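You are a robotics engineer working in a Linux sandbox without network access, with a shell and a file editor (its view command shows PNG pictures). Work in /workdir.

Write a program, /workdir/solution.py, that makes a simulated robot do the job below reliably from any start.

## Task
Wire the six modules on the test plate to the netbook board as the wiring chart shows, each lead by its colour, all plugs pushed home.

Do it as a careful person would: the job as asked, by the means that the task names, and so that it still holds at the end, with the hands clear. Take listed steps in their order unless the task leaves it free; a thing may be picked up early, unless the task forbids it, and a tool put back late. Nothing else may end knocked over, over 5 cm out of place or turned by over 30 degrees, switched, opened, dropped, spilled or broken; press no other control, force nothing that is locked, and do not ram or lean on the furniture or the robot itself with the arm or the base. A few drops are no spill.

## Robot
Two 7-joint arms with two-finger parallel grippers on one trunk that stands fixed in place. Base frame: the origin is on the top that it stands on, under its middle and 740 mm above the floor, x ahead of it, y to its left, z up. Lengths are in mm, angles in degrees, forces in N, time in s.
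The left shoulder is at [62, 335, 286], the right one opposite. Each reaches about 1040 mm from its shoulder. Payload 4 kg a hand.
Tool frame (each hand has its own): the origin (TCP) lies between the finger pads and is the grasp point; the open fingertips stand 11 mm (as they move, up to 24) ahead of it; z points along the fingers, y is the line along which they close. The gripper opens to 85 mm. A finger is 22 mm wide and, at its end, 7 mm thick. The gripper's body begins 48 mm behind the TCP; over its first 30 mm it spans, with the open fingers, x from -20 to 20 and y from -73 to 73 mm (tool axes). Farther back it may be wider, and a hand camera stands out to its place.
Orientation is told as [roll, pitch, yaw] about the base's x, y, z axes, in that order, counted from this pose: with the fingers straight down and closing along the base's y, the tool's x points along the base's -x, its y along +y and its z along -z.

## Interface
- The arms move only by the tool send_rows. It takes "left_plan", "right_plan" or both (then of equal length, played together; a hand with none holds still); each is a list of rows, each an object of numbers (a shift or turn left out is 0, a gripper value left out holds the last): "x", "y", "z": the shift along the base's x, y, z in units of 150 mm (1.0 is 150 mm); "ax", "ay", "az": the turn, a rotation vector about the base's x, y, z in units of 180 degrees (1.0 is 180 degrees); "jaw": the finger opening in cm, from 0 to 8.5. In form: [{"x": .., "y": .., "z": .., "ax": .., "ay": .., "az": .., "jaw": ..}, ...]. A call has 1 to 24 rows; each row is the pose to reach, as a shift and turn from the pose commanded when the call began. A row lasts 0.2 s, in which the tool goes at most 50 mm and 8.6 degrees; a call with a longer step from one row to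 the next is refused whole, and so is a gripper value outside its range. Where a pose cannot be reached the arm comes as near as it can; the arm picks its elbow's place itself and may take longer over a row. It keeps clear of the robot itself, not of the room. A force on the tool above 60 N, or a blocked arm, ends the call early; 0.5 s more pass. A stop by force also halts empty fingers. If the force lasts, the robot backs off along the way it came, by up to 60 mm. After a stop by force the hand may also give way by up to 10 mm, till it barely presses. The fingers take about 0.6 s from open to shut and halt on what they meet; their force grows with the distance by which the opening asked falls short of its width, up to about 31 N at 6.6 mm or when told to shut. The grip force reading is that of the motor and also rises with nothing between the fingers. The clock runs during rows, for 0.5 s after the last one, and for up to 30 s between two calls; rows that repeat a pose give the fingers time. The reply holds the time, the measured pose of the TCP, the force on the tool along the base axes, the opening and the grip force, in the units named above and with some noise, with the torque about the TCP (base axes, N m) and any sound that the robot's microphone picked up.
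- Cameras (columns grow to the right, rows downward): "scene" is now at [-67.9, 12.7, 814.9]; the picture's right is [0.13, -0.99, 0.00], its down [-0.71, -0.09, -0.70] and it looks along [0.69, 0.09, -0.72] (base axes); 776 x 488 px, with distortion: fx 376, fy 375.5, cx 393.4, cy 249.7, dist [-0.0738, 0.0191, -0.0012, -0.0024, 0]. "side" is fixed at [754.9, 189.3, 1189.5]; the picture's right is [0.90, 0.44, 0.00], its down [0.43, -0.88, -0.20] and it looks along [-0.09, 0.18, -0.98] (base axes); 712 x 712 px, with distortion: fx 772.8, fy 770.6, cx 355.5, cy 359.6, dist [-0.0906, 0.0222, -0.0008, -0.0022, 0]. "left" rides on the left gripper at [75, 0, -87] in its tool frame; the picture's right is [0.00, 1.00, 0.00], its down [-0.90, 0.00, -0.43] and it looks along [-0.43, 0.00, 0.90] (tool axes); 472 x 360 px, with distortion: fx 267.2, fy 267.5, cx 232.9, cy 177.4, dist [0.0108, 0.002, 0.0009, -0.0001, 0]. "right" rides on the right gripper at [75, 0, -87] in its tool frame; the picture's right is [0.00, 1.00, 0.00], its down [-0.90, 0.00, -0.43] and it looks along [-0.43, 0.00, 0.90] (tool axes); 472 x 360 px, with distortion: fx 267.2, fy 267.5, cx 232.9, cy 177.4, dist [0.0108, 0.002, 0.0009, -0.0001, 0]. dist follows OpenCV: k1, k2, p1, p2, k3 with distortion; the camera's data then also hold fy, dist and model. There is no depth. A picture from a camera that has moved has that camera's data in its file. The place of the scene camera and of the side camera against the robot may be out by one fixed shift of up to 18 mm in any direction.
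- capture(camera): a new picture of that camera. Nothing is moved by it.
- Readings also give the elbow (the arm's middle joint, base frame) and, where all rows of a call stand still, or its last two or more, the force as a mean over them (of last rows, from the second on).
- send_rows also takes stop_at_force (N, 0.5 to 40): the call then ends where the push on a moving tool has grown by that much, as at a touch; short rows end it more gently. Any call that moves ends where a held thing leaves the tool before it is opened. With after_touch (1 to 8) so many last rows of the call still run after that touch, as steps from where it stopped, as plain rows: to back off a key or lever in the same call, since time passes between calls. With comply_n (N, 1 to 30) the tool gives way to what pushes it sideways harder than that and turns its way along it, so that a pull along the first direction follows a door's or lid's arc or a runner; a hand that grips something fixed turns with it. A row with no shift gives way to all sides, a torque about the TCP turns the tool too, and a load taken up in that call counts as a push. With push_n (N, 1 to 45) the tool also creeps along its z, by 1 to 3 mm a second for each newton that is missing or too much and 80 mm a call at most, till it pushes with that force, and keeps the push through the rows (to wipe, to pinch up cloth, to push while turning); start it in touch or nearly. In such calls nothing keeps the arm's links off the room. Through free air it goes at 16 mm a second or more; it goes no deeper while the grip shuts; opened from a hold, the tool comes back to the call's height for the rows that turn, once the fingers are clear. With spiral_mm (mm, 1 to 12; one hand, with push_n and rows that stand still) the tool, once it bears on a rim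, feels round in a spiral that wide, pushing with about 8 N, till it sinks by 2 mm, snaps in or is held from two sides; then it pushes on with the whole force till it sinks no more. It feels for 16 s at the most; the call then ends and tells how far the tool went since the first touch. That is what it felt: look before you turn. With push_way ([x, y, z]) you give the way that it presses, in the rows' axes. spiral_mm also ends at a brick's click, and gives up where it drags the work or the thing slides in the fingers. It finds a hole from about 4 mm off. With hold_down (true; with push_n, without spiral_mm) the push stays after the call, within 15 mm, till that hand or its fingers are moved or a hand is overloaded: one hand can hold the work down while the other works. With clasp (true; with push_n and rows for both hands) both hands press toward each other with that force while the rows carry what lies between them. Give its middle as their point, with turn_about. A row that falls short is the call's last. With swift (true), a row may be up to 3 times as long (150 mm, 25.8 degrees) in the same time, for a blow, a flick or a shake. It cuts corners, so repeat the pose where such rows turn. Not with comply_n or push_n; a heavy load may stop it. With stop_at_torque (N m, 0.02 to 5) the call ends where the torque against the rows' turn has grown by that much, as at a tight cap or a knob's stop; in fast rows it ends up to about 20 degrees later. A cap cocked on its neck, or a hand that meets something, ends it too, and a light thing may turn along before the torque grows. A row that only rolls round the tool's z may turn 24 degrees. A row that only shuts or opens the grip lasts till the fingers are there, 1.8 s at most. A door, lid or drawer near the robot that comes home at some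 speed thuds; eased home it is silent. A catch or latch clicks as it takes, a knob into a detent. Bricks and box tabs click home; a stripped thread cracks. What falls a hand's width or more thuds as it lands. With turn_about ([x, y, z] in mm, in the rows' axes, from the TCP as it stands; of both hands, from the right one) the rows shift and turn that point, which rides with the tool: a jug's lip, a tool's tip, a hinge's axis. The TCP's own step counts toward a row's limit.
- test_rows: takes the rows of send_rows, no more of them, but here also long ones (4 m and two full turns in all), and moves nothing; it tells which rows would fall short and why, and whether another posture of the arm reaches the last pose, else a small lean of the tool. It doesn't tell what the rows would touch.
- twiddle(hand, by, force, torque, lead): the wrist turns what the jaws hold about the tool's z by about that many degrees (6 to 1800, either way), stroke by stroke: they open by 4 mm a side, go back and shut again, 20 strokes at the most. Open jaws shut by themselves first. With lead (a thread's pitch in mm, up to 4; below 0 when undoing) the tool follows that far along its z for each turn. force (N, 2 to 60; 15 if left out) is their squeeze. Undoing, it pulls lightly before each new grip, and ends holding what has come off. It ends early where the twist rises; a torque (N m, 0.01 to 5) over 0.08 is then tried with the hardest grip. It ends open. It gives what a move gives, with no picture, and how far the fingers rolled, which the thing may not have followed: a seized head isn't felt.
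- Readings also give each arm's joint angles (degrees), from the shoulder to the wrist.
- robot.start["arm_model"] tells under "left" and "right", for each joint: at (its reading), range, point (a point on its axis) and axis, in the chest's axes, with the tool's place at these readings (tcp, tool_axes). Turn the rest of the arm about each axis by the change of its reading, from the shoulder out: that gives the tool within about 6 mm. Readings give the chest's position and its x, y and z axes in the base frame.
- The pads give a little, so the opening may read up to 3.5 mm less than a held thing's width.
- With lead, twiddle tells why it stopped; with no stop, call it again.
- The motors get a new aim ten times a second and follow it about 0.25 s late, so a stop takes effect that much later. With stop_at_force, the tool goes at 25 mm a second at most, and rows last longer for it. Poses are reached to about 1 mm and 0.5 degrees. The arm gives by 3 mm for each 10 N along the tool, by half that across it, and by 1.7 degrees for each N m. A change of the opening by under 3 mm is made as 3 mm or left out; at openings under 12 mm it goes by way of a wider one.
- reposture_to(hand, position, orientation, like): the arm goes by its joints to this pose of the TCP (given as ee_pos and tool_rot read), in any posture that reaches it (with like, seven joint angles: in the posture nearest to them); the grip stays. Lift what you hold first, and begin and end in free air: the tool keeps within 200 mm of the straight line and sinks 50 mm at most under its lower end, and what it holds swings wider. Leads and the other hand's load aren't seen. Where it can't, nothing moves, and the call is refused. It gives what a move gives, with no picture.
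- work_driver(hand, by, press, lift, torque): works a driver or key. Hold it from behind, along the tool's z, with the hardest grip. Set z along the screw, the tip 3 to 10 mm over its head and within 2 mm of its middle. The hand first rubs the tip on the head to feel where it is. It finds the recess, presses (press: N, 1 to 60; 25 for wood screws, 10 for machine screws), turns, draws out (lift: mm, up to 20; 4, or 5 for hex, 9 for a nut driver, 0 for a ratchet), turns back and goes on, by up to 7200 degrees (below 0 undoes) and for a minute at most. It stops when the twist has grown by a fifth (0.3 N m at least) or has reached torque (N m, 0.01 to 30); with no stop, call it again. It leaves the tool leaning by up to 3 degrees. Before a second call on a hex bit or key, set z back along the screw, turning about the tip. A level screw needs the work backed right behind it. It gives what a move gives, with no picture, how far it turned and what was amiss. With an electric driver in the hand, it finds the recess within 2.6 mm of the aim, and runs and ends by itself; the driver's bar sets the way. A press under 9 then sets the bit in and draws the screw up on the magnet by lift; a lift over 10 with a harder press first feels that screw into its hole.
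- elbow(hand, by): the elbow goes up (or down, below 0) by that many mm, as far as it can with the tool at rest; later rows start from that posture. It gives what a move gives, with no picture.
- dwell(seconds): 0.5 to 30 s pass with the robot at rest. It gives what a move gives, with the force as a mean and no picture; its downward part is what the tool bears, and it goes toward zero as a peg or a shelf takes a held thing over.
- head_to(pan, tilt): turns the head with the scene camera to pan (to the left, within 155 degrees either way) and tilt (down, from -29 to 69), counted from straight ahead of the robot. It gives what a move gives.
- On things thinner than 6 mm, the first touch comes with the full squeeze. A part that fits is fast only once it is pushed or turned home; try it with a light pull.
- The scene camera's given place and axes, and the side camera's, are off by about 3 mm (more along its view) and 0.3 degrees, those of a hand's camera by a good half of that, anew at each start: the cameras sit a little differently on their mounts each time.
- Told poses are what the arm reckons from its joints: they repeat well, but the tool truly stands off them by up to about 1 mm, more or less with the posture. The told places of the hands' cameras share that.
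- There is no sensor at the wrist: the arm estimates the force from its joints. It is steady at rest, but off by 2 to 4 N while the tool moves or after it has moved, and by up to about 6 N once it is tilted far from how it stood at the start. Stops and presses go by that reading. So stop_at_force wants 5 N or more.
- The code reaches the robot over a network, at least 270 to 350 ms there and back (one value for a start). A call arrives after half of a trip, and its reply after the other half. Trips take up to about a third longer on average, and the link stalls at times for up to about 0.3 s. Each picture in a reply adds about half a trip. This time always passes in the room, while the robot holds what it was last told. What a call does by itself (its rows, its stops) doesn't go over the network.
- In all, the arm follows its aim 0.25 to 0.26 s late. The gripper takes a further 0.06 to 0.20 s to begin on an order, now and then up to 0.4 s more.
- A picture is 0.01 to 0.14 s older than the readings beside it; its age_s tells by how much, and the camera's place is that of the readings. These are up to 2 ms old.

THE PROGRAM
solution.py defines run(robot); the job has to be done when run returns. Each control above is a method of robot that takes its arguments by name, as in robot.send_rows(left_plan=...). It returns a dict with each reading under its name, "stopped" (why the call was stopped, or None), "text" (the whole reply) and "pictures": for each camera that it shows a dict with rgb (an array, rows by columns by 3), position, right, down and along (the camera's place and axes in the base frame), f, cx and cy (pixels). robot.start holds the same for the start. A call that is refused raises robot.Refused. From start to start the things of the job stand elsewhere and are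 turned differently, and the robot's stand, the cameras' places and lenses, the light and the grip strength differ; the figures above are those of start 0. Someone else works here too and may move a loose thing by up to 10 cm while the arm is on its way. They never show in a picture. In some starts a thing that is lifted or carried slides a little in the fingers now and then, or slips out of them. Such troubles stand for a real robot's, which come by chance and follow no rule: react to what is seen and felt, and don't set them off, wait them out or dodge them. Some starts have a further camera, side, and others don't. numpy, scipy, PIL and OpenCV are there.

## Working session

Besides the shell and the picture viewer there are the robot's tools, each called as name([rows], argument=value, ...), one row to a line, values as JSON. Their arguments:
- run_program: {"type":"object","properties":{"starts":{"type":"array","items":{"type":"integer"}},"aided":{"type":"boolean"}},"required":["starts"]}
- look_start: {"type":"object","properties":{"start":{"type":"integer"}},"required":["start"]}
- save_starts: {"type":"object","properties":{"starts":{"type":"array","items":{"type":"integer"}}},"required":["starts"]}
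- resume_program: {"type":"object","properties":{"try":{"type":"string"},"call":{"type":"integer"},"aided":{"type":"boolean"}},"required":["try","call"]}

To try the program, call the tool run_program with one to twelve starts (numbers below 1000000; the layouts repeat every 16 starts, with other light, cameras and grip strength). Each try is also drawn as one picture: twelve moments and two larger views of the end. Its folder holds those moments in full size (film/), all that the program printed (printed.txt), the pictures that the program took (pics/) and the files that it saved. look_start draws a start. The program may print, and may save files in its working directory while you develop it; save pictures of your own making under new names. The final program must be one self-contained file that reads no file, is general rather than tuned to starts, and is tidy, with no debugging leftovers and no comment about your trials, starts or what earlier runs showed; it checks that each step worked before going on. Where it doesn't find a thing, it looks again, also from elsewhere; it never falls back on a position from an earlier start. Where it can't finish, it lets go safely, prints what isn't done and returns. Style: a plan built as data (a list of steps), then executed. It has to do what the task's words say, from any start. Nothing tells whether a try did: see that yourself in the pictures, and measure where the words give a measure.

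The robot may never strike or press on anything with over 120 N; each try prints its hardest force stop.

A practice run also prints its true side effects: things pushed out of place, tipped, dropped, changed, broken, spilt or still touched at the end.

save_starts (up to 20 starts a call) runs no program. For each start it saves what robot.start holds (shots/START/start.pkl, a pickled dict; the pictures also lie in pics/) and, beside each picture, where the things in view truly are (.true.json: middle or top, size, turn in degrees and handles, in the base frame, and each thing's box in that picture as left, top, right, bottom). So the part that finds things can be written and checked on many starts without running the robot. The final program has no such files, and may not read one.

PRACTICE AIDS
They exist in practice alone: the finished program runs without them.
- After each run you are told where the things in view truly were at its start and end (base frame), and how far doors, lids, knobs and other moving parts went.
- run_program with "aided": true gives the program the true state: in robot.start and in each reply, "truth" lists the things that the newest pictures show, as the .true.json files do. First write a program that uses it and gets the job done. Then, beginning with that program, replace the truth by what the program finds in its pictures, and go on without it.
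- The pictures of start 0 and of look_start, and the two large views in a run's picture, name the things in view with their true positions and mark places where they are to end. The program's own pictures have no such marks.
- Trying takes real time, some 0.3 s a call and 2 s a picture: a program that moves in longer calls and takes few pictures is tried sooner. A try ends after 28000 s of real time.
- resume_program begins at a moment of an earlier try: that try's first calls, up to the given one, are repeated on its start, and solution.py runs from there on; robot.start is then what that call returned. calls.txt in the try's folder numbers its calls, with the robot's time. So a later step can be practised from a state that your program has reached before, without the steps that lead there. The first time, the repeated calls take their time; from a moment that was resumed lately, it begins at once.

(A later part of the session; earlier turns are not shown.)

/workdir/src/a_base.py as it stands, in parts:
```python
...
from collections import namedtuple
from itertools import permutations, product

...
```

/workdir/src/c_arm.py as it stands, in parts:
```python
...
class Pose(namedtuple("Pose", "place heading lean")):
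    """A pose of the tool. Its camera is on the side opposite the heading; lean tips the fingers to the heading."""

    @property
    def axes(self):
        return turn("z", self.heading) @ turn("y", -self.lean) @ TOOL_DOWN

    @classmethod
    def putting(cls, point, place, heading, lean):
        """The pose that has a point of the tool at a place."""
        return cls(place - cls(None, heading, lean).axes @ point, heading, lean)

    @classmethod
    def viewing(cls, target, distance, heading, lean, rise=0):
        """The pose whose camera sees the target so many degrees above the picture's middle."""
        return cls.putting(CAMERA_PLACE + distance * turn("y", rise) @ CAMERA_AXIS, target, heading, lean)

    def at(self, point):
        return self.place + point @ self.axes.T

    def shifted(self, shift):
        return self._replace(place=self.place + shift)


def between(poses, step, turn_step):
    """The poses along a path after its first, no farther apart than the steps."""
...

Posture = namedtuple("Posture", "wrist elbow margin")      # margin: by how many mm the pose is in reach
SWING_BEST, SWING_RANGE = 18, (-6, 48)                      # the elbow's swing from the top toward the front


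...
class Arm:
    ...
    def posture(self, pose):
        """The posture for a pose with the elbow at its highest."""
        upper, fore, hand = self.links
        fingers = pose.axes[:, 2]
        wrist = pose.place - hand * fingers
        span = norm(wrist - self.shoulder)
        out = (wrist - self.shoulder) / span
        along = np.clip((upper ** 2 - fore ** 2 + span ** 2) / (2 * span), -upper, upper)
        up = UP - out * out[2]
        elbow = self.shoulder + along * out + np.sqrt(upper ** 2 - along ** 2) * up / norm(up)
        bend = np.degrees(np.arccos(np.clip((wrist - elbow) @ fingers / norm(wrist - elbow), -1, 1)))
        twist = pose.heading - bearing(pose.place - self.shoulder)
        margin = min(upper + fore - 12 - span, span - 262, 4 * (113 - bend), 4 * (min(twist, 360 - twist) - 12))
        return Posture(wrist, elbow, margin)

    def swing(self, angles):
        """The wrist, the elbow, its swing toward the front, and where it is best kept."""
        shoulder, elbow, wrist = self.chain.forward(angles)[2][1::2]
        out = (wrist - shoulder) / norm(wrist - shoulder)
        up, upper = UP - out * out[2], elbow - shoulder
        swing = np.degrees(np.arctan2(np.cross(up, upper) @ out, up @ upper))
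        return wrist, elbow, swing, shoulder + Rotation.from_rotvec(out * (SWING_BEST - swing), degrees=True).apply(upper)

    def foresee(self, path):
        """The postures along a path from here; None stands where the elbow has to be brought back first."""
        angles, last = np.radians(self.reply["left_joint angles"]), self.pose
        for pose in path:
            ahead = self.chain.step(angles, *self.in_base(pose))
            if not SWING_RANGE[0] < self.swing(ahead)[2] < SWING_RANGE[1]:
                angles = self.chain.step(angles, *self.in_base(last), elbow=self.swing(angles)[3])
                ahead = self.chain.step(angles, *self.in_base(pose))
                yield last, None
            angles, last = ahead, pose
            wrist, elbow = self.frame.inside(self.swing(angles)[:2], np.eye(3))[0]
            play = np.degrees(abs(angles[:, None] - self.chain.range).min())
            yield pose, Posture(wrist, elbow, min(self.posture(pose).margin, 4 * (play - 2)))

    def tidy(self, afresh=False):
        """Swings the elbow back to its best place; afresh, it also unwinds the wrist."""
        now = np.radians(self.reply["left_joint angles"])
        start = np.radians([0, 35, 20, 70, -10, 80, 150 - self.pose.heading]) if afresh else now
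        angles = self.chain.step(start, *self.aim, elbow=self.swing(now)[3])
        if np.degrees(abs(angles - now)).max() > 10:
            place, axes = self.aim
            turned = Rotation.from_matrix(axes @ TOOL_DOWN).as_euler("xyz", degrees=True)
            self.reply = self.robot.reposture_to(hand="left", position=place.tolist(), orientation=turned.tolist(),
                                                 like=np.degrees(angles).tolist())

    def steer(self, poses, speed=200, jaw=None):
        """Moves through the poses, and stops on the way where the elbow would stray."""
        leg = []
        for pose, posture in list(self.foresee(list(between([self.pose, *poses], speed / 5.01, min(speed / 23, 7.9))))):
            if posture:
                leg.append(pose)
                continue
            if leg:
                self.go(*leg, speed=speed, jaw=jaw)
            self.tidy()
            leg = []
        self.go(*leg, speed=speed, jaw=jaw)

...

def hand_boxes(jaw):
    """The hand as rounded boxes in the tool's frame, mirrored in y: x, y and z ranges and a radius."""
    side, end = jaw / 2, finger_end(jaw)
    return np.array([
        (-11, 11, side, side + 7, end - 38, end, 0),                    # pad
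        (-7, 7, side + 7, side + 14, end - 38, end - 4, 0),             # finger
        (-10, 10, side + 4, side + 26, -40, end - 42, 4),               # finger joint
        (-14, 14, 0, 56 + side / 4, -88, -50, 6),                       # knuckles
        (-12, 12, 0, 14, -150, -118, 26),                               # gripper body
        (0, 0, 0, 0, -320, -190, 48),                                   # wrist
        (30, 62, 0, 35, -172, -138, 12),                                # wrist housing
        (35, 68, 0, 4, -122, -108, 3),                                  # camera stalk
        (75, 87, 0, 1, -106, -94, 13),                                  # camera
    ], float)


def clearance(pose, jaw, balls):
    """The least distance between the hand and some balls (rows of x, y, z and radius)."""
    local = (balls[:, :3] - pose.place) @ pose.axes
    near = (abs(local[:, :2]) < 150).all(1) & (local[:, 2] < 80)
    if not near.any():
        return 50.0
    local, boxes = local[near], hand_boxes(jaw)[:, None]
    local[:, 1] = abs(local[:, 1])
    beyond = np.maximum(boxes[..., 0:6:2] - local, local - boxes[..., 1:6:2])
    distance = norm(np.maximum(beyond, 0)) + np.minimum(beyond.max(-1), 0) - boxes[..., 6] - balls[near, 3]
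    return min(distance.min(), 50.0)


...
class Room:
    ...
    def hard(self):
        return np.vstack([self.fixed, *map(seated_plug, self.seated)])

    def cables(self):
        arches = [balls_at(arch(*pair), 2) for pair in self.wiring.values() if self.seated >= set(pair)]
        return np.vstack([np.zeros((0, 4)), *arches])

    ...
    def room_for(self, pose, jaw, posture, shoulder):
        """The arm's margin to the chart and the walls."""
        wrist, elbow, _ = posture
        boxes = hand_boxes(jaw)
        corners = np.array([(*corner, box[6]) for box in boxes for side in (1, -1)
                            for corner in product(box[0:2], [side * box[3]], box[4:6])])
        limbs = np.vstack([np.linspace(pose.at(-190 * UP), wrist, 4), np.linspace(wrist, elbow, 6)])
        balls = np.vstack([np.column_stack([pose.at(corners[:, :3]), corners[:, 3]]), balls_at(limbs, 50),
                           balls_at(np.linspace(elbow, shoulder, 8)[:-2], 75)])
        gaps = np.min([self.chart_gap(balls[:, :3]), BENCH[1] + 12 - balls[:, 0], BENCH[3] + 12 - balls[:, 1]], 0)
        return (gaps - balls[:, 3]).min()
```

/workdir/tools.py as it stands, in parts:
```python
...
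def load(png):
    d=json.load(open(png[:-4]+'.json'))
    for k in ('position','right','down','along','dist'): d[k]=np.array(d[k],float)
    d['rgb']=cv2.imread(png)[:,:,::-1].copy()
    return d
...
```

```bash
cd /workdir && cat src/b_see.py
```

```text
# ---------------------------------------------------------------- seeing

class View:
    """A white-balanced picture with its camera's pose in a given frame."""

    def __init__(self, picture, frame, mount=np.zeros(6), on_hand=True):
        self.picture, self.on_hand = picture, on_hand
        rgb = picture["rgb"].astype(np.float32) + 2
        lit = rgb.reshape(-1, 3)[::5]
        lit = lit[lit.sum(1) >= np.median(lit.sum(1))]
        self.rgb = rgb / np.median(lit / lit.mean(1, keepdims=True), 0)
        self.focal = np.array([picture["f"], picture.get("fy", picture["f"])])
        self.centre = np.array([picture["cx"], picture["cy"]])
        self.dist = np.array(picture.get("dist", np.zeros(5)), float)
        self.settle(frame, mount)

    def settle(self, frame, mount):
        """Sets the camera's pose; mount is its shift and turn against the told pose."""
        told = np.array([self.picture[key] for key in ("right", "down", "along")], float).T
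        told = Rotation.from_matrix(told).as_matrix()
        self.place, self.axes = frame.inside(
            self.picture["position"] + told @ mount[:3],
            told @ Rotation.from_rotvec(mount[3:], degrees=True).as_matrix())

    def rays(self, points):
        local = (np.asarray(points, float) - self.place) @ self.axes
        return local[..., :2] / np.maximum(local[..., 2:], 1)

    def project(self, points):
        x, y = np.moveaxis(np.clip(self.rays(points), -1.5, 1.5), -1, 0)
        k1, k2, p1, p2, k3 = self.dist
        r2 = x * x + y * y
        radial = 1 + r2 * (k1 + r2 * (k2 + r2 * k3))
        bent = [x * radial + 2 * p1 * x * y + p2 * (r2 + 2 * x * x),
                y * radial + 2 * p2 * x * y + p1 * (r2 + 2 * y * y)]
        return np.stack(bent, -1) * self.focal + self.centre

    def shows(self, points):
        """Which points lie in the picture and clear of the open fingers."""
        pixels, rays = self.project(points), self.rays(points)
        shown = ((pixels > 2) & (pixels < np.array(self.rgb.shape[1::-1]) - 3)).all(-1)
        if self.on_hand:
            shown &= (rays[..., 1] < 0.12) | ((abs(rays[..., 0]) < 0.3) & (rays[..., 1] < 0.6))
        return shown

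    def sample(self, points):
        pixels = self.project(points).astype(np.float32)
        return cv2.remap(self.rgb, pixels[..., 0], pixels[..., 1], cv2.INTER_LINEAR,
                         borderMode=cv2.BORDER_REPLICATE)


def level_grid(middle, half, step, height):
    """Points of a level patch; rows run along y and columns along x."""
    xs, ys = (m + np.arange(-round(h / step), round(h / step) + 1) * step
              for m, h in zip(middle, np.broadcast_to(half, 2)))
    x, y = np.meshgrid(xs, ys)
    return np.stack([x, y, np.full(x.shape, float(height))], -1)


def hue_share(rgb, colour):
    """How far each pixel is of a lead's hue, from 0 to 1."""
    hue, saturation, _ = np.moveaxis(cv2.cvtColor(np.maximum(rgb, 1), cv2.COLOR_RGB2HSV), -1, 0)
    tolerance, full = (22, 0.45) if colour in ("green", "blue") else (12, 0.6)
    near = np.clip((tolerance - abs(wrap(hue - HUES[colour]))) / 4 + 0.5, 0, 1)
    return (near * np.clip((saturation - 0.08) / (full - 0.08), 0, 1)).astype(np.float32)


def greyness(rgb):
    return np.clip((rgb.min(-1) / np.maximum(rgb.max(-1), 1) - 0.8) / 0.1, 0, 1)


def colour_share(rgb, colour):
    """How much of each pixel of a patch at 1 mm a pixel is a lead; white is what outshines the grey round it."""
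    light = cv2.GaussianBlur(rgb.mean(-1), (0, 0), 0.7)
    ground = np.maximum(cv2.medianBlur(np.clip(light, 0, 255).astype(np.uint8), 49), 20)
    if colour == "white":
        strength, least = np.maximum(light / ground - 1.02, 0) * greyness(rgb), 0.14
    else:
        strength, least = np.ptp(rgb, axis=-1) / ground * np.minimum(3 * hue_share(rgb, colour), 1), 0.35
    strongest = cv2.dilate(cv2.blur(strength, (3, 3)), np.ones((17, 17)))
    return np.minimum(strength / np.maximum(0.85 * strongest, least), 1).astype(np.float32)


def find_board(view, middle, half):
    """The green board's middle and the plate's heading in the view's frame, or None."""
    def outline(heading):
        x, y, _ = np.moveaxis(abs(level_grid((0, 0), 136, 4, 0) @ turn("z", heading)), -1, 0)
        inner = (x < 48) & (y < 83)
        border = (x < 75) & (y < 110) & ~inner
        return (inner / inner.sum() - border / border.sum()).astype(np.float32)

    grid = level_grid(middle, half, 4, 14)
    rgb, shown = view.sample(grid), view.shows(grid)
    green = hue_share(rgb, "green") * shown * (rgb.mean(-1) < 0.75 * np.median(rgb.mean(-1)[shown]))
    scores = ((cv2.filter2D(green.astype(np.float32), -1, outline(heading)), heading) for heading in range(0, 180, 3))
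    score, heading = max(scores, key=lambda pair: pair[0].max())
    if score.max() < 0.2:
        return None
    place = grid.reshape(-1, 3)[score.argmax()] * [1, 1, 0]
    copper = [hue_share(view.sample(level_grid(place + 30 * way(heading + side), 12, 2, 20)), "orange").mean()
              for side in (90, -90)]
    return place, heading + (180 if copper[1] > copper[0] else 0)


def find_rim(view, name, place, slack):
    """Where the bright rim of a socket's mouth is on the level of place, or None."""
    step, kind = 0.25, SOCKETS[name].kind
    x, y, _ = np.moveaxis(level_grid((0, 0), 9, step, 0), -1, 0)
    if kind == "flat":
        off = np.maximum(abs(x) - 6.9, abs(y) - 3.1)
    else:
        off = np.hypot(x, y) - (3.6 if kind == "barrel" else 2.6)
    grid = level_grid(place, 9 + slack, step, place[2])
    if not view.shows(grid[::8, ::8]).all():
        return None
    match = cv2.matchTemplate(view.sample(grid).mean(-1), np.exp(-off ** 2 / 0.7).astype(np.float32),
                              cv2.TM_CCOEFF_NORMED)
    _, best, _, (col, row) = cv2.minMaxLoc(match)
    if best < 0.55 or min(col, row) == 0 or max(col, row) == len(match) - 1:
        return None
    peak = [index + 0.5 * (a - c) / (a - 2 * b + c) - len(match) // 2
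            for index, (a, b, c) in ((col, match[row, col - 1:col + 2]), (row, match[row - 1:row + 2, col]))]
    return place + np.append(peak, 0) * step


def register(views, frame):
    """Fits the plate's frame and the hand camera's mount to the sockets seen in the views."""
    def unpack(x):
        return frame.moved(x[:3], Rotation.from_rotvec(x[3:6], degrees=True).as_matrix()), x[6:]

    def misfit(x):
        for view in views:
            view.settle(*unpack(x))
        errors = [view.project(mouth(name)) - pixel for view, name, pixel in seen]
        return np.concatenate(errors + [x[3:5] * 3, x[6:9] * 0.1, x[9:]])

    x = np.zeros(12)
    for slack in (9, 4, 2):
        seen = [(view, name, view.project(rim)) for view in views for name in SOCKETS
                for rim in [find_rim(view, name, mouth(name), slack)] if rim is not None]
        if len(seen) < 4 * len(views):
            raise Trouble("the sockets are not seen")
        x = least_squares(misfit, x, loss="cauchy", f_scale=slack / 4).x
        error = np.median(abs(misfit(x)[:2 * len(seen)]))
    if error > 0.6:
        raise Trouble("the sockets do not fit the plate")
    return unpack(x)


def chart_points(chart, across, up):
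    """Points on the chart, which is given by the middle of its lower edge and its heading."""
    x, y, heading = chart
    slope = way(heading + 90) * np.cos(np.radians(CHART_LEAN)) + UP * np.sin(np.radians(CHART_LEAN))
    return np.array([x, y, 0]) + np.multiply.outer(across, way(heading)) + np.multiply.outer(up, slope)


def read_chart(view):
    """Where the chart stands and the wiring that it shows: {colour: (module, board socket)}."""
    drawn = np.array([socket[:2] for socket in SOCKETS.values()]) * CHART_SCALE + [0, CHART_MIDDLE]

    def around(radius):
        ring = np.array([way(angle)[:2] for angle in range(0, 360, 10)])
        return drawn[:, None] + radius * ring / abs(ring).max(1, keepdims=True)

    def darkness(chart, blur):
        inner, outer = (chart_points(chart, *np.moveaxis(around(r), -1, 0)) for r in (10, 17 + 4 * blur))
        inner, outer = (view.project(points).astype(np.float32) for points in (inner, outer))
        inner, outer = (cv2.remap(light[blur], p[..., 0], p[..., 1], cv2.INTER_LINEAR,
                                  borderMode=cv2.BORDER_REPLICATE).mean(1) for p in (inner, outer))
        return (outer - inner) / (outer + inner)

    light = {blur: cv2.GaussianBlur(view.rgb.max(-1), (0, 0), blur) for blur in (1, 4)}
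    guesses = product(range(-180, 181, 12), range(150, 381, 12), range(-24, 25, 8))
    chart = np.array(max(guesses, key=lambda guess: darkness(guess, 4).mean()), float)
    for blur, step in ((4, 5), (4, 3), (1, 2), (1, 1), (1, 0.5)):
        guesses = chart + np.array(list(product(range(-2, 3), repeat=3))) * [step, step, step / 2]
        chart = max(guesses, key=lambda guess: darkness(guess, blur).mean())
    if np.sort(darkness(chart, 1))[1] < 0.25:
        raise Trouble("the chart is not seen")

    rings = np.stack([view.sample(chart_points(chart, *np.moveaxis(around(r), -1, 0))) for r in (17, 20)])
    paper = np.median(rings.max(-1), axis=(0, 2))[:, None]
    shares = {colour: np.min([hue_share(ring, colour) for ring in rings], 0) for colour in HUES}
    shares["green"] *= (rings.max(-1) < 0.9 * paper).all(0)
    shares["white"] = np.min(np.clip(rings.min(-1) / paper - 0.9, 0, 0.2) * 5 * greyness(rings), 0)
    score = {(name, colour): np.sort(share[index])[-2:].mean()
             for colour, share in shares.items() for index, name in enumerate(SOCKETS)}
    modules, board = (max(permutations(group), key=lambda order: sum(map(score.get, zip(order, COLOURS))))
                      for group in (MODULES, BOARD))
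    if any(SOCKETS[a].kind != SOCKETS[b].kind for a, b in zip(modules, board)):
        raise Trouble("the chart is not legible")
    return chart, dict(zip(COLOURS, zip(modules, board)))


def disc(diameter):
    return cv2.getStructuringElement(cv2.MORPH_ELLIPSE, (diameter, diameter))


def spot_plugs(views, colour, kind, middle, half, heights, allowed):
    """The plugs of a colour that the views agree on, roughly, the clearest first."""
    def mean_share(place, heading, along, across):
        points = place + np.array([(x, y, 0) for x in along for y in across]) @ turn("z", heading).T
        cells = (points - grid[0, 0]).astype(np.float32)[None]
        return cv2.remap(share, cells[..., 0], cells[..., 1], cv2.INTER_LINEAR).mean()

    found = []
    for height in heights:
        grid = level_grid(middle, half, 1, height)
        shown = np.array([view.shows(grid) for view in views])
        shares = np.array([colour_share(view.sample(grid), colour) for view in views])
        share = (np.where(shown, shares, 1).min(0) * shown.any(0) * allowed(grid)).astype(np.float32)
        thick = cv2.morphologyEx((share > 0.5).astype(np.uint8), cv2.MORPH_CLOSE, disc(3 if colour == "white" else 5))
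        count, labels, stats, _ = cv2.connectedComponentsWithStats(cv2.morphologyEx(thick, cv2.MORPH_OPEN, disc(9)))
        for label in range(1, count):
            if not 110 < stats[label, cv2.CC_STAT_AREA] < 900:
                continue
            points = grid[labels == label]
            place = points.mean(0)
            spread, axes = np.linalg.eigh(np.cov(points[:, :2].T))
            width, length = np.sqrt(12 * spread)
            cable = {heading: max(mean_share(place, heading, range(-28, -15), [y]) for y in range(-4, 5))
                     - mean_share(place, heading, range(24, 31), range(-2, 3))
                     for heading in (bearing(axes[:, 1]), bearing(-axes[:, 1]))}
            heading = max(cable, key=cable.get)
            on_edge = kind == "flat" and width < 13.5
            wanted = SHAPES[kind].thick if on_edge else SHAPES[kind].wide
            score = cable[heading] - abs(length - BODY - 2) / 20 - abs(width - wanted - 1) / 10
            if score > 0.1:
                found.append((score, Plug(place, heading, 0, 90 * on_edge)))
    plugs = []
    for _, plug in sorted(found, key=lambda pair: -pair[0]):
        if all(norm((plug.middle - other.middle)[:2]) > 20 for other in plugs):
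            plugs.append(plug)
    return plugs


def plug_parts(kind, roll):
    """The corners of a plug's body, upper face, strain relief and tip, in the plug's own axes."""
    wide, thick, tip, bevel = SHAPES[kind]
    section = [(a * (wide / 2 - bevel * k), b * (thick / 2 - bevel * (1 - k)))
               for a, b, k in product((-1, 1), (-1, 1), (0, 1))]
    body = np.array([(end * BODY / 2, y, z) for end in (-1, 1) for y, z in section])
    face = body[np.argsort(body @ turn("x", 90 * round(roll / 90))[2])[-4:]]
    rim = np.array([way(angle)[:2] for angle in range(0, 360, 45)])
    relief = [(x, *(radius * point)) for x, radius in ((-BODY / 2, 3.2), (-BODY / 2 - RELIEF, 2.2)) for point in rim]
    metal = rim * (2.3 if kind == "barrel" else 1.6)
    if kind == "flat":
        metal = list(product((-6, 6), (-2.2, 2.2)))
    return body, face, np.array(relief), np.array([(BODY / 2 + x, *point) for x in (0, tip) for point in metal])


def outside_of(corners, pixels):
    """How far pixels lie outside the convex outline of some corners; negative inside."""
    hull = corners[cv2.convexHull(corners.astype(np.float32), returnPoints=False)[:, 0]]
    normals = (np.roll(hull, -1, 0) - hull) @ np.array([[0, -1], [1, 0]])
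    normals /= np.maximum(norm(normals), 1e-6)[:, None]
    return (pixels @ normals.T - (hull * normals).sum(1)).max(1)


def fit_plug(views, colour, kind, guess, firmness=(0, 0.02, 0.02)):
    """Fits a shaded model of a plug to the views; firmness holds its height, pitch and roll to the guess.

    Returns the plug and the share of the pictures' contrast that the model leaves unexplained."""
    parts = plug_parts(kind, guess.roll)

    def distances(view, x, pixels):
        plug = Plug(x[:3], *x[3:])
        corners = view.project(plug.middle + np.vstack(parts) @ plug.axes.T)
        return [outside_of(part, pixels) for part in np.split(corners, np.cumsum([len(p) for p in parts[:-1]]))]

    def evidence(view, x, band):
        reach = int(30 * view.focal[0] / norm(view.place - x[:3]))
        cols, rows = (np.arange(max(int(m) - reach, 0), min(int(m) + reach, size))
                      for m, size in zip(view.project(x[:3]), view.rgb.shape[1::-1]))
        if min(len(cols), len(rows)) < reach:
            raise Trouble("the plug is at the edge of the picture")
        rgb = view.rgb[np.ix_(rows, cols)]
        pixels = np.stack(np.meshgrid(cols, rows), -1).reshape(-1, 2)
        light = rgb.mean(-1, keepdims=True)
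        strange = light[..., 0] < 0.35 * np.median(light)
        if colour != "white":
            strange &= hue_share(rgb, colour) < 0.5
        for other in set(HUES) - {colour}:
            strange |= cv2.dilate(hue_share(rgb, other), np.ones((3, 3))) > 0.4
        usable = (distances(view, x, pixels)[0] < band) & ~strange.ravel()
        if usable.sum() < 100:
            raise Trouble("the plug is hidden")
        values = (rgb - 0.7 * light * (colour != "white")).reshape(-1, 3)[usable]
        return pixels[usable], values / values.std(0).max()

    def misfit(x):
        errors = []
        for view, (pixels, values) in zip(views, shown):
            offs = distances(view, x, pixels)
            body, face, relief, tip = (0.5 - 0.5 * np.tanh(off / soft) for off in offs)
            layers = [np.exp(-np.maximum(offs[0], 0) / 4), relief, tip, np.ones(len(pixels))]
            layers = np.array([body, face] + [layer * (1 - body) for layer in layers]).T
            shades = np.linalg.solve(layers.T @ layers + 1e-3 * np.eye(6), layers.T @ values)
            errors.append((layers @ shades - values).ravel())
        return np.concatenate(errors + [(x - start)[[2, 4, 5]] * firmness * 10])

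    x = start = np.array([*guess.middle, guess.heading, guess.pitch, guess.roll], float)
    for band, soft in ((8, 2.5), (6, 1.5), (5, 1.2)):
        shown = [evidence(view, x, band) for view in views]
        for _ in range(6):
            errors = misfit(x)
            slopes = np.array([misfit(x + 0.2 * unit) - errors for unit in np.eye(6)]).T / 0.2
            weights = 1 / (1 + (errors / 0.6) ** 2)
            weights[-3:] = 1
            normal = slopes.T @ (slopes * weights[:, None]) + 0.02 * np.eye(6)
            x = x - np.clip(1.3 * np.linalg.solve(normal, slopes.T @ (errors * weights)), -3, 3)
    return Plug(x[:3], *x[3:]), (misfit(x)[:-3] ** 2).sum() / sum(v.var(0).sum() * len(v) for _, v in shown)
```

```bash
cd /workdir && cat dev.py e4.py fake.py sim.py why.py sh.py sd.py build.sh
```

```text
# ---------------- dev hooks
import pickle
VERB=[1];np.set_printoptions(suppress=True)
_go=Arm.go
def go(self,*a,**k):
    try: _go(self,*a,**k)
    finally:
        r=self.reply;p=self.actual;el=self.frame.inside(r['left_elbow'],np.eye(3))[0]
        ex=[l for l in r['text'].split('\n') if not l.startswith(('left_','right_','clock','chest','head ','left joints','right joints'))]
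        VERB[0] and print(f"t={r['clock']} {p.place.round(1)} h{p.heading:.0f} l{p.lean:.0f} e{(p.place-self.pose.place).round(1)} f{self.force.round(0)} g{self.gap} q567{np.round(r['left_joint angles'][4:]).astype(int)} sw{self.swing(np.radians(r['left_joint angles']))[2]:.0f}",r['stopped'] or '',*ex)
Arm.go=go
def note(self,tag,col,grip,cam='left'):
    try: d=self.robot.capture(camera=cam)
    except self.robot.Refused: return
    place,axes=self.arm.frame.inside(*self.arm.told())
    for t in d.get('truth',[]):
        if t['name']==col+' plug':
            c=(self.arm.frame.inside(t['centre'],np.eye(3))[0]-place)@axes
            e=(c-grip.middle)@turn('y',grip.slant)-UP*SHAPES[self.kind(col)].tip/2
            if norm(e)<30: print('   NOTE',tag,e.round(1),'tilt',t['tilt'],'yaw',round(t['yaw']-45))
Job.note=note
def setup(robot):
    J=Job(robot);J.find_plate();J.read_chart();print(J.room.chart,J.room.wiring);J.calibrate()
    print('FRAME',J.arm.frame.origin.round(2),Rotation.from_matrix(J.arm.frame.axes).as_euler('xyz',degrees=True).round(2),J.arm.mount.round(2))
    return J
_tidy=Arm.tidy
def tidy(self,**k):
    a=self.reply;_tidy(self,**k);b=self.reply
    if a is not b and VERB[0]: print('TIDY',a['clock'],b['clock'],np.round(a['left_joint angles']),np.round(b['left_joint angles']),np.round(self.told()[0]-self.aim[0],1))
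Arm.tidy=tidy
def quick(robot):
    J=Job(robot);arm=J.arm;arm.use_frame(Frame((624.49,394.13,-.2),turn('z',45.06)));arm.mount=np.array([-0.63,0.21,0.72,-0.26,0.02,0])
    J.room.chart=np.array([-13,207,1.25]);J.room.wiring={'red': ('CHARGER', 'B'), 'orange': ('DRIVE', 'F'), 'yellow': ('FAN', 'A'), 'green': ('SPEAKER', 'E'), 'blue': ('TOUCHPAD', 'C'), 'white': ('CAMERA','D')}
    arm.go(arm.pose.shifted(UP * max(320 - arm.pose.place[2], 0)));arm.go(arm.unwound(Pose(np.array([-30, 20, 320]), 270, -10)));J.recentre()
    return J
def truth(J,col,S,tag,cam='side'):
    d=J.robot.capture(camera=cam);o=[]
    for t in d.get('truth',[]):
        if t['name']==col+' plug':
            c=J.arm.frame.inside(t['centre'],np.eye(3))[0]
            o.append((c[2],f"{c.round()} r{norm((c-S)[:2]):.0f} b{bearing(c-S)%360:.0f} yaw{t['yaw']-45:.0f} tilt{t['tilt']}"))
    print(tag,d.get('taken'),min(o)[1] if o else None)
def run(robot):
    J=setup(robot);VERB[0]=0
    for side in (1,-1): J.survey(side,'red')
    for col in ('orange','blue','white','green','red','yellow'):
        print('=====',col,J.arm.reply['clock'])
        place=J.first_end(col)
        J.second_end(col,place)
        J.view_from(Pose.viewing(UP*60,330,120,15,10));J.robot.capture(camera='side')
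# offline kinematic stand-in for route tests
from lib import *
import pickle
class Fake:
    class Refused(Exception): pass
    def __init__(s,n):
        s.start=pickle.load(open(f'shots/{n}/start.pkl','rb'));s.c=Chain(s.start);s.q=np.radians(s.start['left_joint angles']);s.t=0
        a=Rotation.from_euler('xyz',s.start['left_tool_rot'],degrees=True)
        s.p=np.array(s.start['left_ee_pos'],float);s.R=a.as_matrix()@TOOL_DOWN;s.log=[]
    def test_rows(s,**k): return {'text':'ok'}
    def rep(s):
        P=s.c.forward(s.q)[2]
        return {'left_ee_pos':s.p,'left_tool_rot':Rotation.from_matrix(s.R@TOOL_DOWN).as_euler('xyz',degrees=True),'left_joint angles':np.degrees(s.q),'left_elbow':P[3],'stopped':None,'text':'','clock':round(s.t,1),'left_wrist_force':[0,0,0],'left_finger_gap':85}
    def send_rows(s,left_plan,**k):
        p0,R0=s.p,s.R
        for r in left_plan:
            s.p=p0+150*np.array([r['x'],r['y'],r['z']]);s.R=Rotation.from_rotvec(180*np.array([r['ax'],r['ay'],r['az']]),degrees=True).as_matrix()@R0
            s.q=s.c.step(s.c.step(s.q,s.p,s.R),s.p,s.R);s.log.append((s.q,s.c.forward(s.q)[2][3]));s.t+=.2
        s.t+=.8
        return s.rep()
    def elbow(s,**k):
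        for i in range(200):
            tcp,tool,P,A=s.c.forward(s.q);J=np.hstack([np.cross(A,tcp-P)/300,A]).T;n=np.linalg.svd(J)[2][-1]
            g=np.cross(A[:3],P[3]-P[:3])[:,2]@n[:3];s.q=s.c.step(s.q+n*np.clip(g*.001,-.02,.02),s.p,s.R)
        return s.rep()
    def reposture_to(s,like,**k):
        print('      dev',norm(s.c.forward((s.q+np.radians(like))/2)[0]-s.c.forward(s.q)[0]).round(),'at z',s.p[2].round());s.q=np.radians(like);return s.rep()
# offline dry run of the planning and routing over the layouts, with stand-ins for vision and contact
from fake import *
import sys,time,traceback,io,contextlib
exec(open('dev.py').read());VERB[0]=0
Job.note=lambda *a,**k:None
LAY=pickle.load(open('layouts.pkl','rb'))
class Sim(Job):
    def view_from(s,pose): s.travel(pose,jaw=85)
    def note_leads(s,*a): s.room.lying={c:np.vstack([balls_at(np.linspace(v[0].middle,v[1].middle,40)*[1,1,.4],2)]+[balls_at([p.middle+way(p.heading)*k for k in (-8,0,8)],SHAPES[s.kind(c)].wide/2) for p in v]) for c,v in s.plugs.items() if len(v)==2}
    def measure(s,plug,colour,grip):
        middle = Pose.viewing(plug.middle, 200, grip.pose.heading, grip.pose.lean, -2)
        for side in (35,-35): s.view_from(middle.shifted(side * way(plug.heading + 90)))
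        return plug
    def grasp(s,grip):
        s.travel(grip.pose.shifted(UP*30),jaw=grip.jaw,floor=0,speed=120);s.arm.go(grip.pose,speed=70);s.arm.jaw=0
    def press(s,grip,most): s.arm.go(s.arm.pose.shifted(-UP*16));return True,5
import lib
def one(n,seed):
    rng=np.random.default_rng(seed*100+n);r=Fake(n);J=Sim(r);arm=J.arm;arm.use_frame(Frame((624.49,394.13,-.2),turn('z',45.06)))
    J.room.wiring={'red': ('CHARGER', 'B'), 'orange': ('DRIVE', 'F'), 'yellow': ('FAN', 'A'), 'green': ('SPEAKER', 'E'), 'blue': ('TOUCHPAD', 'C'), 'white': ('CAMERA','D')}
    J.plugs={c:[lying(a,bearing(a-b),J.kind(c)),lying(b,bearing(b-a),J.kind(c))] for c,(a,b) in LAY[n].items()}
    tips=np.array([p.middle+way(p.heading)*20 for v in J.plugs.values() for p in v])
    while 1:
        J.room.chart=np.array([rng.uniform(-90,110),rng.uniform(184,300),rng.uniform(-15,15)])
        if J.room.chart_gap(tips).min()>5 and J.room.chart[1]-abs(np.sin(np.radians(J.room.chart[2])))*210>165: break
    lib.spot_plugs=lambda v,c,k,m,h,*a:[p for p in J.plugs[c] if (abs(p.middle-m)[:2]<h).all()]
    arm.go(arm.pose.shifted(UP * max(320 - arm.pose.place[2], 0)));arm.go(arm.unwound(Pose(np.array([-30, 20, 320]), 270, -10)));J.recentre();J.note_leads()
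    print('chart',J.room.chart.round())
    for col in ('orange','blue','white','green','red','yellow'):
        print('==',col);place=J.first_end(col);S=[mouth(k) for k in J.room.wiring[col] if k in J.room.seated][0]
        J.plugs[col]=[lying(place+rng.normal(0,7,3),bearing(place-S)+rng.normal(0,12),J.kind(col))];J.note_leads()
        J.second_end(col,place)
    return r.t
if __name__=='__main__':
  seed=int(sys.argv[1])
  for n in map(int,sys.argv[2:]):
    f=io.StringIO();t=time.time()
    try:
        with contextlib.redirect_stdout(f): T=one(n,seed)
        res=f'ok {T:.0f}s cpu {time.time()-t:.0f}'
    except Exception as e:
        res='FAIL '+repr(e)+' '+' < '.join(f'{x.name}:{x.lineno}' for x in traceback.extract_tb(e.__traceback__)[::-1][:4])
    L=[l for l in f.getvalue().split('\n') if 'dev' not in l and l]
    open(f'/tmp/sim{n}.txt','w').write(f.getvalue())
    print(n,res,'' if res[0]=='o' else L[0]+' '+[l for l in L if '==' in l][-1]+L[-1][:120],flush=True)
from sim import *
def passable(self,poses,jaw,spare=8):
    ok=Job.passable(self,poses,jaw,spare)
    hard, cables = self.room.hard(), self.room.cables()
    def margins(pose, posture): return np.array([posture.margin + spare, self.room.room_for(pose, jaw, posture, self.arm.shoulder),clearance(pose, jaw, hard), clearance(pose, jaw, cables)])
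    f=lambda p:f'{p.place.round()} h{p.heading:.0f} l{p.lean:.0f}'
    if ok: LOG.clear();return ok
    ends = [margins(pose, self.arm.posture(pose)) for pose in (self.arm.pose, poses[-1])];least = np.minimum(np.min(ends, 0) - [1, 2, 1, 15], spare)
    if not LOG: LOG.append(f'from {f(self.arm.pose)} {ends[0].round()} to {f(poses[-1])} {ends[1].round()}')
    for pose,po in self.arm.foresee(between([self.arm.pose,*poses],25,7)):
        if po is None:
            if pose.place[2]<=110: LOG.append('  low tidy '+f(pose));break
        elif (margins(pose,po)<least).any(): LOG.append(f'  {len(poses)} {f(pose)} {margins(pose,po).round()} an{self.arm.posture(pose).margin:.0f}');break
    return ok
Sim.passable=passable;LOG=[]
for n in sys.argv[2:]:
    try:
        with contextlib.redirect_stdout(io.StringIO()): one(int(n),int(sys.argv[1]))
    except Trouble: print(n,*LOG[:7],sep='\n')
    LOG.clear()
import sys
from tools import *
# sh.py run cols scale ids...   (ids: number, or a-b, or 'all')
run=glob.glob(f'runs/{sys.argv[1]}*')[0];n=int(sys.argv[2]);sc=float(sys.argv[3])
fs=sorted(glob.glob(run+'/pics/*.png'),key=lambda f:int(f.split('/')[-1].split('_')[0]));sel=[]
for a in sys.argv[4:]:
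    lo,hi=(a.split('-')+[a])[:2]
    sel+=[f for f in fs if int(lo)<=int(f.split('/')[-1].split('_')[0])<=int(hi)]
ims=[]
for f in sel:
    im=cv2.imread(f);w,h=int(472*sc),int(360*sc);k=min(w/im.shape[1],h/im.shape[0])
    im=cv2.resize(im,None,fx=k,fy=k,interpolation=cv2.INTER_CUBIC if k>1 else cv2.INTER_AREA);o=np.zeros((h,w,3),np.uint8);o[:im.shape[0],:im.shape[1]]=im[:h,:w]
    cv2.putText(o,f.split('/')[-1][:-4],(4,16),0,.55,(255,0,255),2);ims.append(o)
cv2.imwrite('v/a.png',grid(ims,n));print(len(ims))
# sd.py RUN cols ids : side pictures cropped on the plate
import sys
from tools import *
run=glob.glob(f'runs/{sys.argv[1]}*')[0];n=int(sys.argv[2]);ims=[]
fs=sorted(glob.glob(run+'/pics/*.png'),key=lambda f:int(f.split('/')[-1].split('_')[0]))
for a in sys.argv[3:]:
    lo,hi=(a.split('-')+[a])[:2]
    for f in fs:
        if int(lo)<=int(f.split('/')[-1].split('_')[0])<=int(hi) and 'side' in f:
            s=2**-.5;im=ortho(load(f),(624.5,394.1,20),(s,s,0),(s,-s,0),600,440,1.1)
            cv2.putText(im,f.split('/')[-1][:-4],(4,16),0,.55,(255,0,255),2);ims.append(im)
save('v/b.png',grid(ims,n))
#!/bin/bash
# build.sh [extra run file]: lib.py = all parts; solution.py = parts + extra
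cd /workdir; cat src/[a-e]_*.py > lib.py; cat lib.py $1 > solution.py
```

View /workdir/start0/pics/000_side.png

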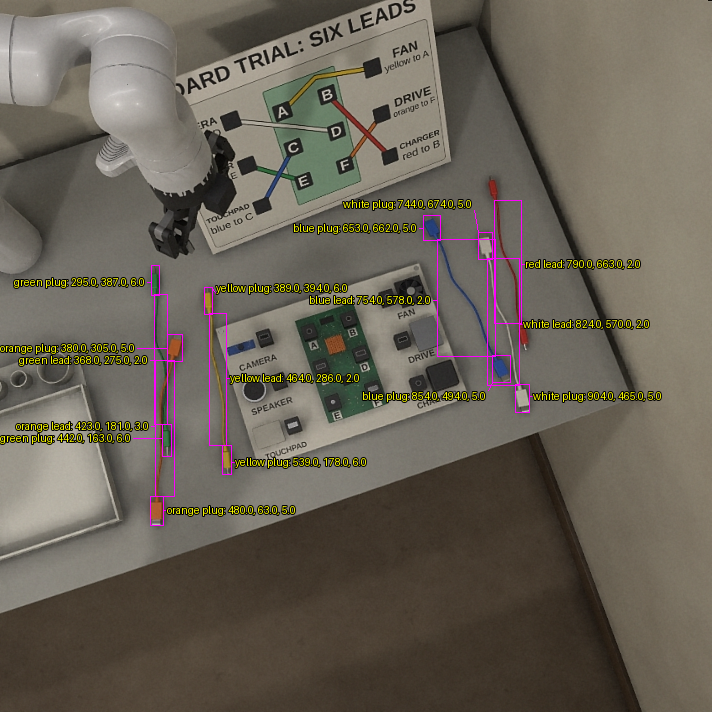

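View /workdir/start0/pics/000_scene.png

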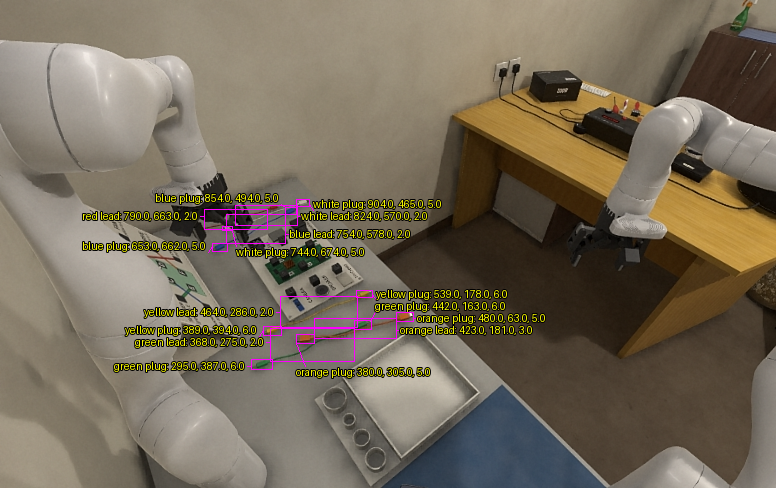

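```bash
cd /workdir && cp -r src /tmp/src_old && python3 - <<'EOF'
import re
s=open('src/c_arm.py').read()
s=s.replace('''Posture = namedtuple("Posture", "wrist elbow margin")      # margin: by how many mm the pose is in reach
SWING_BEST, SWING_RANGE = 18, (-6, 48)                      # the elbow's swing from the top toward the front
''','''Posture = namedtuple("Posture", "wrist elbow margin angles")    # margin: by how many mm the pose is in reach
SWING_BEST, SWING_RANGE = 18, (-6, 48)                          # the elbow's swing from the top toward the front
''')
s=s.replace("return Posture(wrist, elbow, margin)","return Posture(wrist, elbow, margin, None)")
s=s.replace('''    def foresee(self, path):
        """The postures along a path from here; None stands where the elbow has to be brought back first."""
        angles, last = np.radians(self.reply["left_joint angles"]), self.pose
        for pose in path:''','''    def foresee(self, last, angles, path):
        """The postures along a path from a pose; None stands where the elbow has to be brought back first."""
        for pose in path:''')
s=s.replace("min(self.posture(pose).margin, 4 * (play - 2)))","min(self.posture(pose).margin, 4 * (play - 2)), angles)")
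s=s.replace('''        now = np.radians(self.reply["left_joint angles"])
        start = np.radians([0, 35, 20, 70, -10, 80, 150 - self.pose.heading]) if afresh else now
        angles = self.chain.step(start, *self.aim, elbow=self.swing(now)[3])
        if np.degrees(abs(angles - now)).max() > 10:''','''        start = np.radians([0, 35, 20, 70, -10, 80, 150 - self.pose.heading]) if afresh else self.angles
        angles = self.chain.step(start, *self.aim, elbow=self.swing(self.angles)[3])
        if np.degrees(abs(angles - self.angles)).max() > 10:''')
s=s.replace('''        leg = []
        for pose, posture in list(self.foresee(list(between([self.pose, *poses], speed / 5.01, min(speed / 23, 7.9))))):''','''        leg, path = [], between([self.pose, *poses], speed / 5.01, min(speed / 23, 7.9))
        for pose, posture in list(self.foresee(self.pose, self.angles, path)):''')
s=s.replace('''    @property
    def force(self):''','''    @property
    def angles(self):
        return np.radians(self.reply["left_joint angles"])

    @property
    def force(self):''')
s=s.replace('''def clearance(pose, jaw, balls):''','''@lru_cache
def hand_corners(jaw):
    return np.array([(*corner, box[6]) for box in hand_boxes(jaw) for side in (1, -1)
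                     for corner in product(box[0:2], [side * box[3]], box[4:6])])


def clearance(pose, jaw, balls):''')
s=s.replace('''def hand_boxes(jaw):''','''@lru_cache
def hand_boxes(jaw):''')
s=s.replace('''        wrist, elbow, _ = posture
        boxes = hand_boxes(jaw)
        corners = np.array([(*corner, box[6]) for box in boxes for side in (1, -1)
                            for corner in product(box[0:2], [side * box[3]], box[4:6])])
''','''        wrist, elbow, corners = posture.wrist, posture.elbow, hand_corners(jaw)
''')
s+='''

class Router:
    """Finds ways for the hand that keep in reach, clear of the room, and among the allowed poses."""

    def __init__(self, arm, room, jaw, allowed):
        self.arm, self.room, self.jaw, self.allowed = arm, room, jaw, allowed
        self.hard, self.cables = room.hard(), room.cables()
        self.chance = np.random.default_rng(int(arm.reply["clock"]))

    def margins(self, pose, posture):
        """How far a pose is from the end of the reach, the chart and walls, the bench, hard things and cables."""
        corners = hand_corners(self.jaw)
        return np.array([posture.margin, self.room.room_for(pose, self.jaw, posture, self.arm.shoulder),
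                         (pose.at(corners[:, :3])[:, 2] - corners[:, 3]).min(),
                         clearance(pose, self.jaw, self.hard), clearance(pose, self.jaw, self.cables)])

    def ways(self, vias, target):
        """Paths that pass near some poses; they come no nearer to anything than is usual, or than their ends are."""
        def fine(pose, posture, spare=0):
            return self.allowed(pose) and (self.margins(pose, posture) >= least + spare).all()

        def stand_ins(via):
            for spread in np.linspace(0, 1, 16):
                noises = self.chance.normal(size=(15, 5)) * spread * [110, 110, 50, 50, 30]
                poses = (Pose(via.place + noise[:3], via.heading + noise[3], via.lean + noise[4]) for noise in noises)
                yield from islice((pose for pose in poses if fine(pose, arm.posture(pose), 6)), 1)

        def onward(last, angles, stage):
            if stage == len(stages):
                yield []
                return
            for pose in list(stages[stage]):
                path = list(between([last, pose], 25, 7))
                if not all(self.allowed(step) and arm.posture(step).margin >= least[0] for step in path):
                    continue
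                for step, posture in arm.foresee(last, angles, path):
                    if not (fine(step, posture) if posture else step.place[2] > 110):
                        break
                else:
                    yield from ([pose, *rest] for rest in onward(pose, posture.angles, stage + 1))
                    stages[stage] = [other for other in stages[stage] if other is not pose or pose is target]

        arm = self.arm
        ends = np.min([self.margins(pose, arm.posture(pose)) for pose in (arm.pose, target)], 0)
        least = np.minimum(ends - [1, 2, 0.5, 1, 15], [0, 12, 20, 8, 8])
        stages = [list(stand_ins(via)) for via in vias] + [[target]]
        return onward(arm.pose, arm.angles, 0)
'''
open('src/c_arm.py','w').write(s)
a=open('src/a_base.py').read()
a=a.replace("from itertools import permutations, product","from functools import lru_cache\nfrom itertools import islice, permutations, product")
open('src/a_base.py','w').write(a)
EOF
cat k5.py | head -30; python3 -c "
import pickle,numpy as np
L=pickle.load(open('layouts.pkl','rb'))
for n in range(16): print(n,' '.join(c[0]+str(np.round(np.array(v)[:,:2]).astype(int).tolist()).replace(' ','') for c,v in L[n].items()))"
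```

```text
from fake import *
import time
exec(open('dev.py').read());VERB[0]=0
r=Fake(1);J=quick(r);arm=J.arm
def line(x0,y0,x1,y1): return balls_at(np.linspace([x0,y0,2],[x1,y1,2],40),3)
J.room.lying={'yellow':line(-205,-140,-195,130),'green':line(-275,-60,-295,210),'orange':line(-245,-70,-260,180),'blue':line(220,-120,220,140),'white':line(260,-130,320,130),'red':line(245,-20,280,240)}
for col in ('orange','blue','white','green','red','yellow'):
    t=time.time();P=J.planner(col);g=grip_for(lying(np.zeros(3),90,P.kind),P.kind,32);P.lay(g)
    print(col,round(time.time()-t,1),[(round(float(c),1),l.entry.socket,l.entry.heading,l.trail,l.overshoot) for c,l in P.options[:6]])
    l=P.options[0][1];sec=[n for n in J.room.wiring[col] if n!=l.entry.socket][0]
    c,(g,e)=P.second(lying(mouth(l.entry.socket)+way(l.trail)*185,l.trail,P.kind),sec,np.vstack([P.hard,seated_plug(l.entry.socket)]));print('    ',round(c,1),g.slant,round(wrap(g.pose.heading-l.trail-180)),e)
    J.room.seated|=set(J.room.wiring[col]);J.room.lying.pop(col)
0 r[[284,-57],[331,203]] o[[-336,-132],[-236,110]] y[[-213,-92],[-166,167]] g[[-293,-34],[-238,228]] b[[233,-92],[210,169]] w[[248,-148],[283,113]]
1 r[[242,-17],[283,243]] o[[-244,-74],[-262,189]] y[[-204,-138],[-193,126]] g[[-276,-57],[-298,211]] b[[224,-121],[220,141]] w[[262,-127],[322,130]]
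2 r[[344,-114],[298,146]] o[[-250,-94],[-289,166]] y[[-206,-37],[-260,222]] g[[-317,-31],[-311,237]] b[[227,-82],[170,175]] w[[272,-142],[250,120]]
3 r[[337,-109],[344,154]] o[[-201,-139],[-258,118]] y[[-220,-82],[-222,182]] g[[-324,-111],[-314,156]] b[[198,-45],[217,217]] w[[258,-125],[255,138]]
4 r[[332,-115],[326,149]] o[[-323,-125],[-272,132]] y[[-216,-102],[-174,157]] g[[-287,-47],[-272,221]] b[[235,-81],[168,173]] w[[264,-161],[255,101]]
5 r[[313,-60],[284,203]] o[[-255,-120],[-269,143]] y[[-208,-120],[-210,144]] g[[-278,-27],[-316,238]] b[[212,-74],[250,187]] w[[275,-156],[276,108]]
6 r[[322,-105],[345,158]] o[[-259,-153],[-256,109]] y[[-194,-154],[-218,108]] g[[-336,-139],[-320,129]] b[[241,-29],[191,229]] w[[273,-87],[302,175]]
7 r[[357,-66],[303,192]] o[[-249,-86],[-230,177]] y[[-209,-154],[-198,109]] g[[-335,-55],[-293,210]] b[[207,-96],[239,165]] w[[324,-162],[252,91]]
8 r[[304,-41],[275,222]] o[[-310,-139],[-256,118]] y[[-208,-130],[-191,133]] g[[-361,-134],[-302,128]] b[[246,-118],[213,142]] w[[263,-61],[219,198]]
9 r[[313,-141],[351,121]] o[[-290,-144],[-243,114]] y[[-215,-163],[-203,100]] g[[-232,-56],[-265,209]] b[[241,-76],[256,180]] w[[257,-143],[254,120]]
10 r[[319,-22],[259,235]] o[[-237,-117],[-251,145]] y[[-193,-114],[-218,149]] g[[-298,-21],[-301,247]] b[[225,-115],[225,147]] w[[263,-152],[268,111]]
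11 r[[290,-130],[288,134]] o[[-262,-146],[-234,116]] y[[-196,-85],[-195,178]] g[[-278,-50],[-228,214]] b[[210,-122],[210,141]] w[[253,-156],[256,107]]
12 r[[330,-136],[337,128]] o[[-178,-156],[-259,94]] y[[-200,-22],[-247,237]] g[[-296,-104],[-333,161]] b[[205,-122],[225,140]] w[[278,-133],[260,130]]
13 r[[282,-20],[338,239]] o[[-252,-115],[-302,143]] y[[-214,-56],[-280,200]] g[[-307,-40],[-320,227]] b[[203,-16],[259,242]] w[[258,-93],[306,166]]
14 r[[333,-62],[291,198]] o[[-271,-150],[-251,112]] y[[-201,-122],[-217,140]] g[[-305,-140],[-329,127]] b[[238,-4],[203,258]] w[[262,-139],[254,125]]
15 r[[254,-79],[337,171]] o[[-305,-142],[-270,119]] y[[-223,-85],[-190,175]] g[[-285,-83],[-290,184]] b[[200,-105],[169,157]] w[[246,-122],[275,139]]
```

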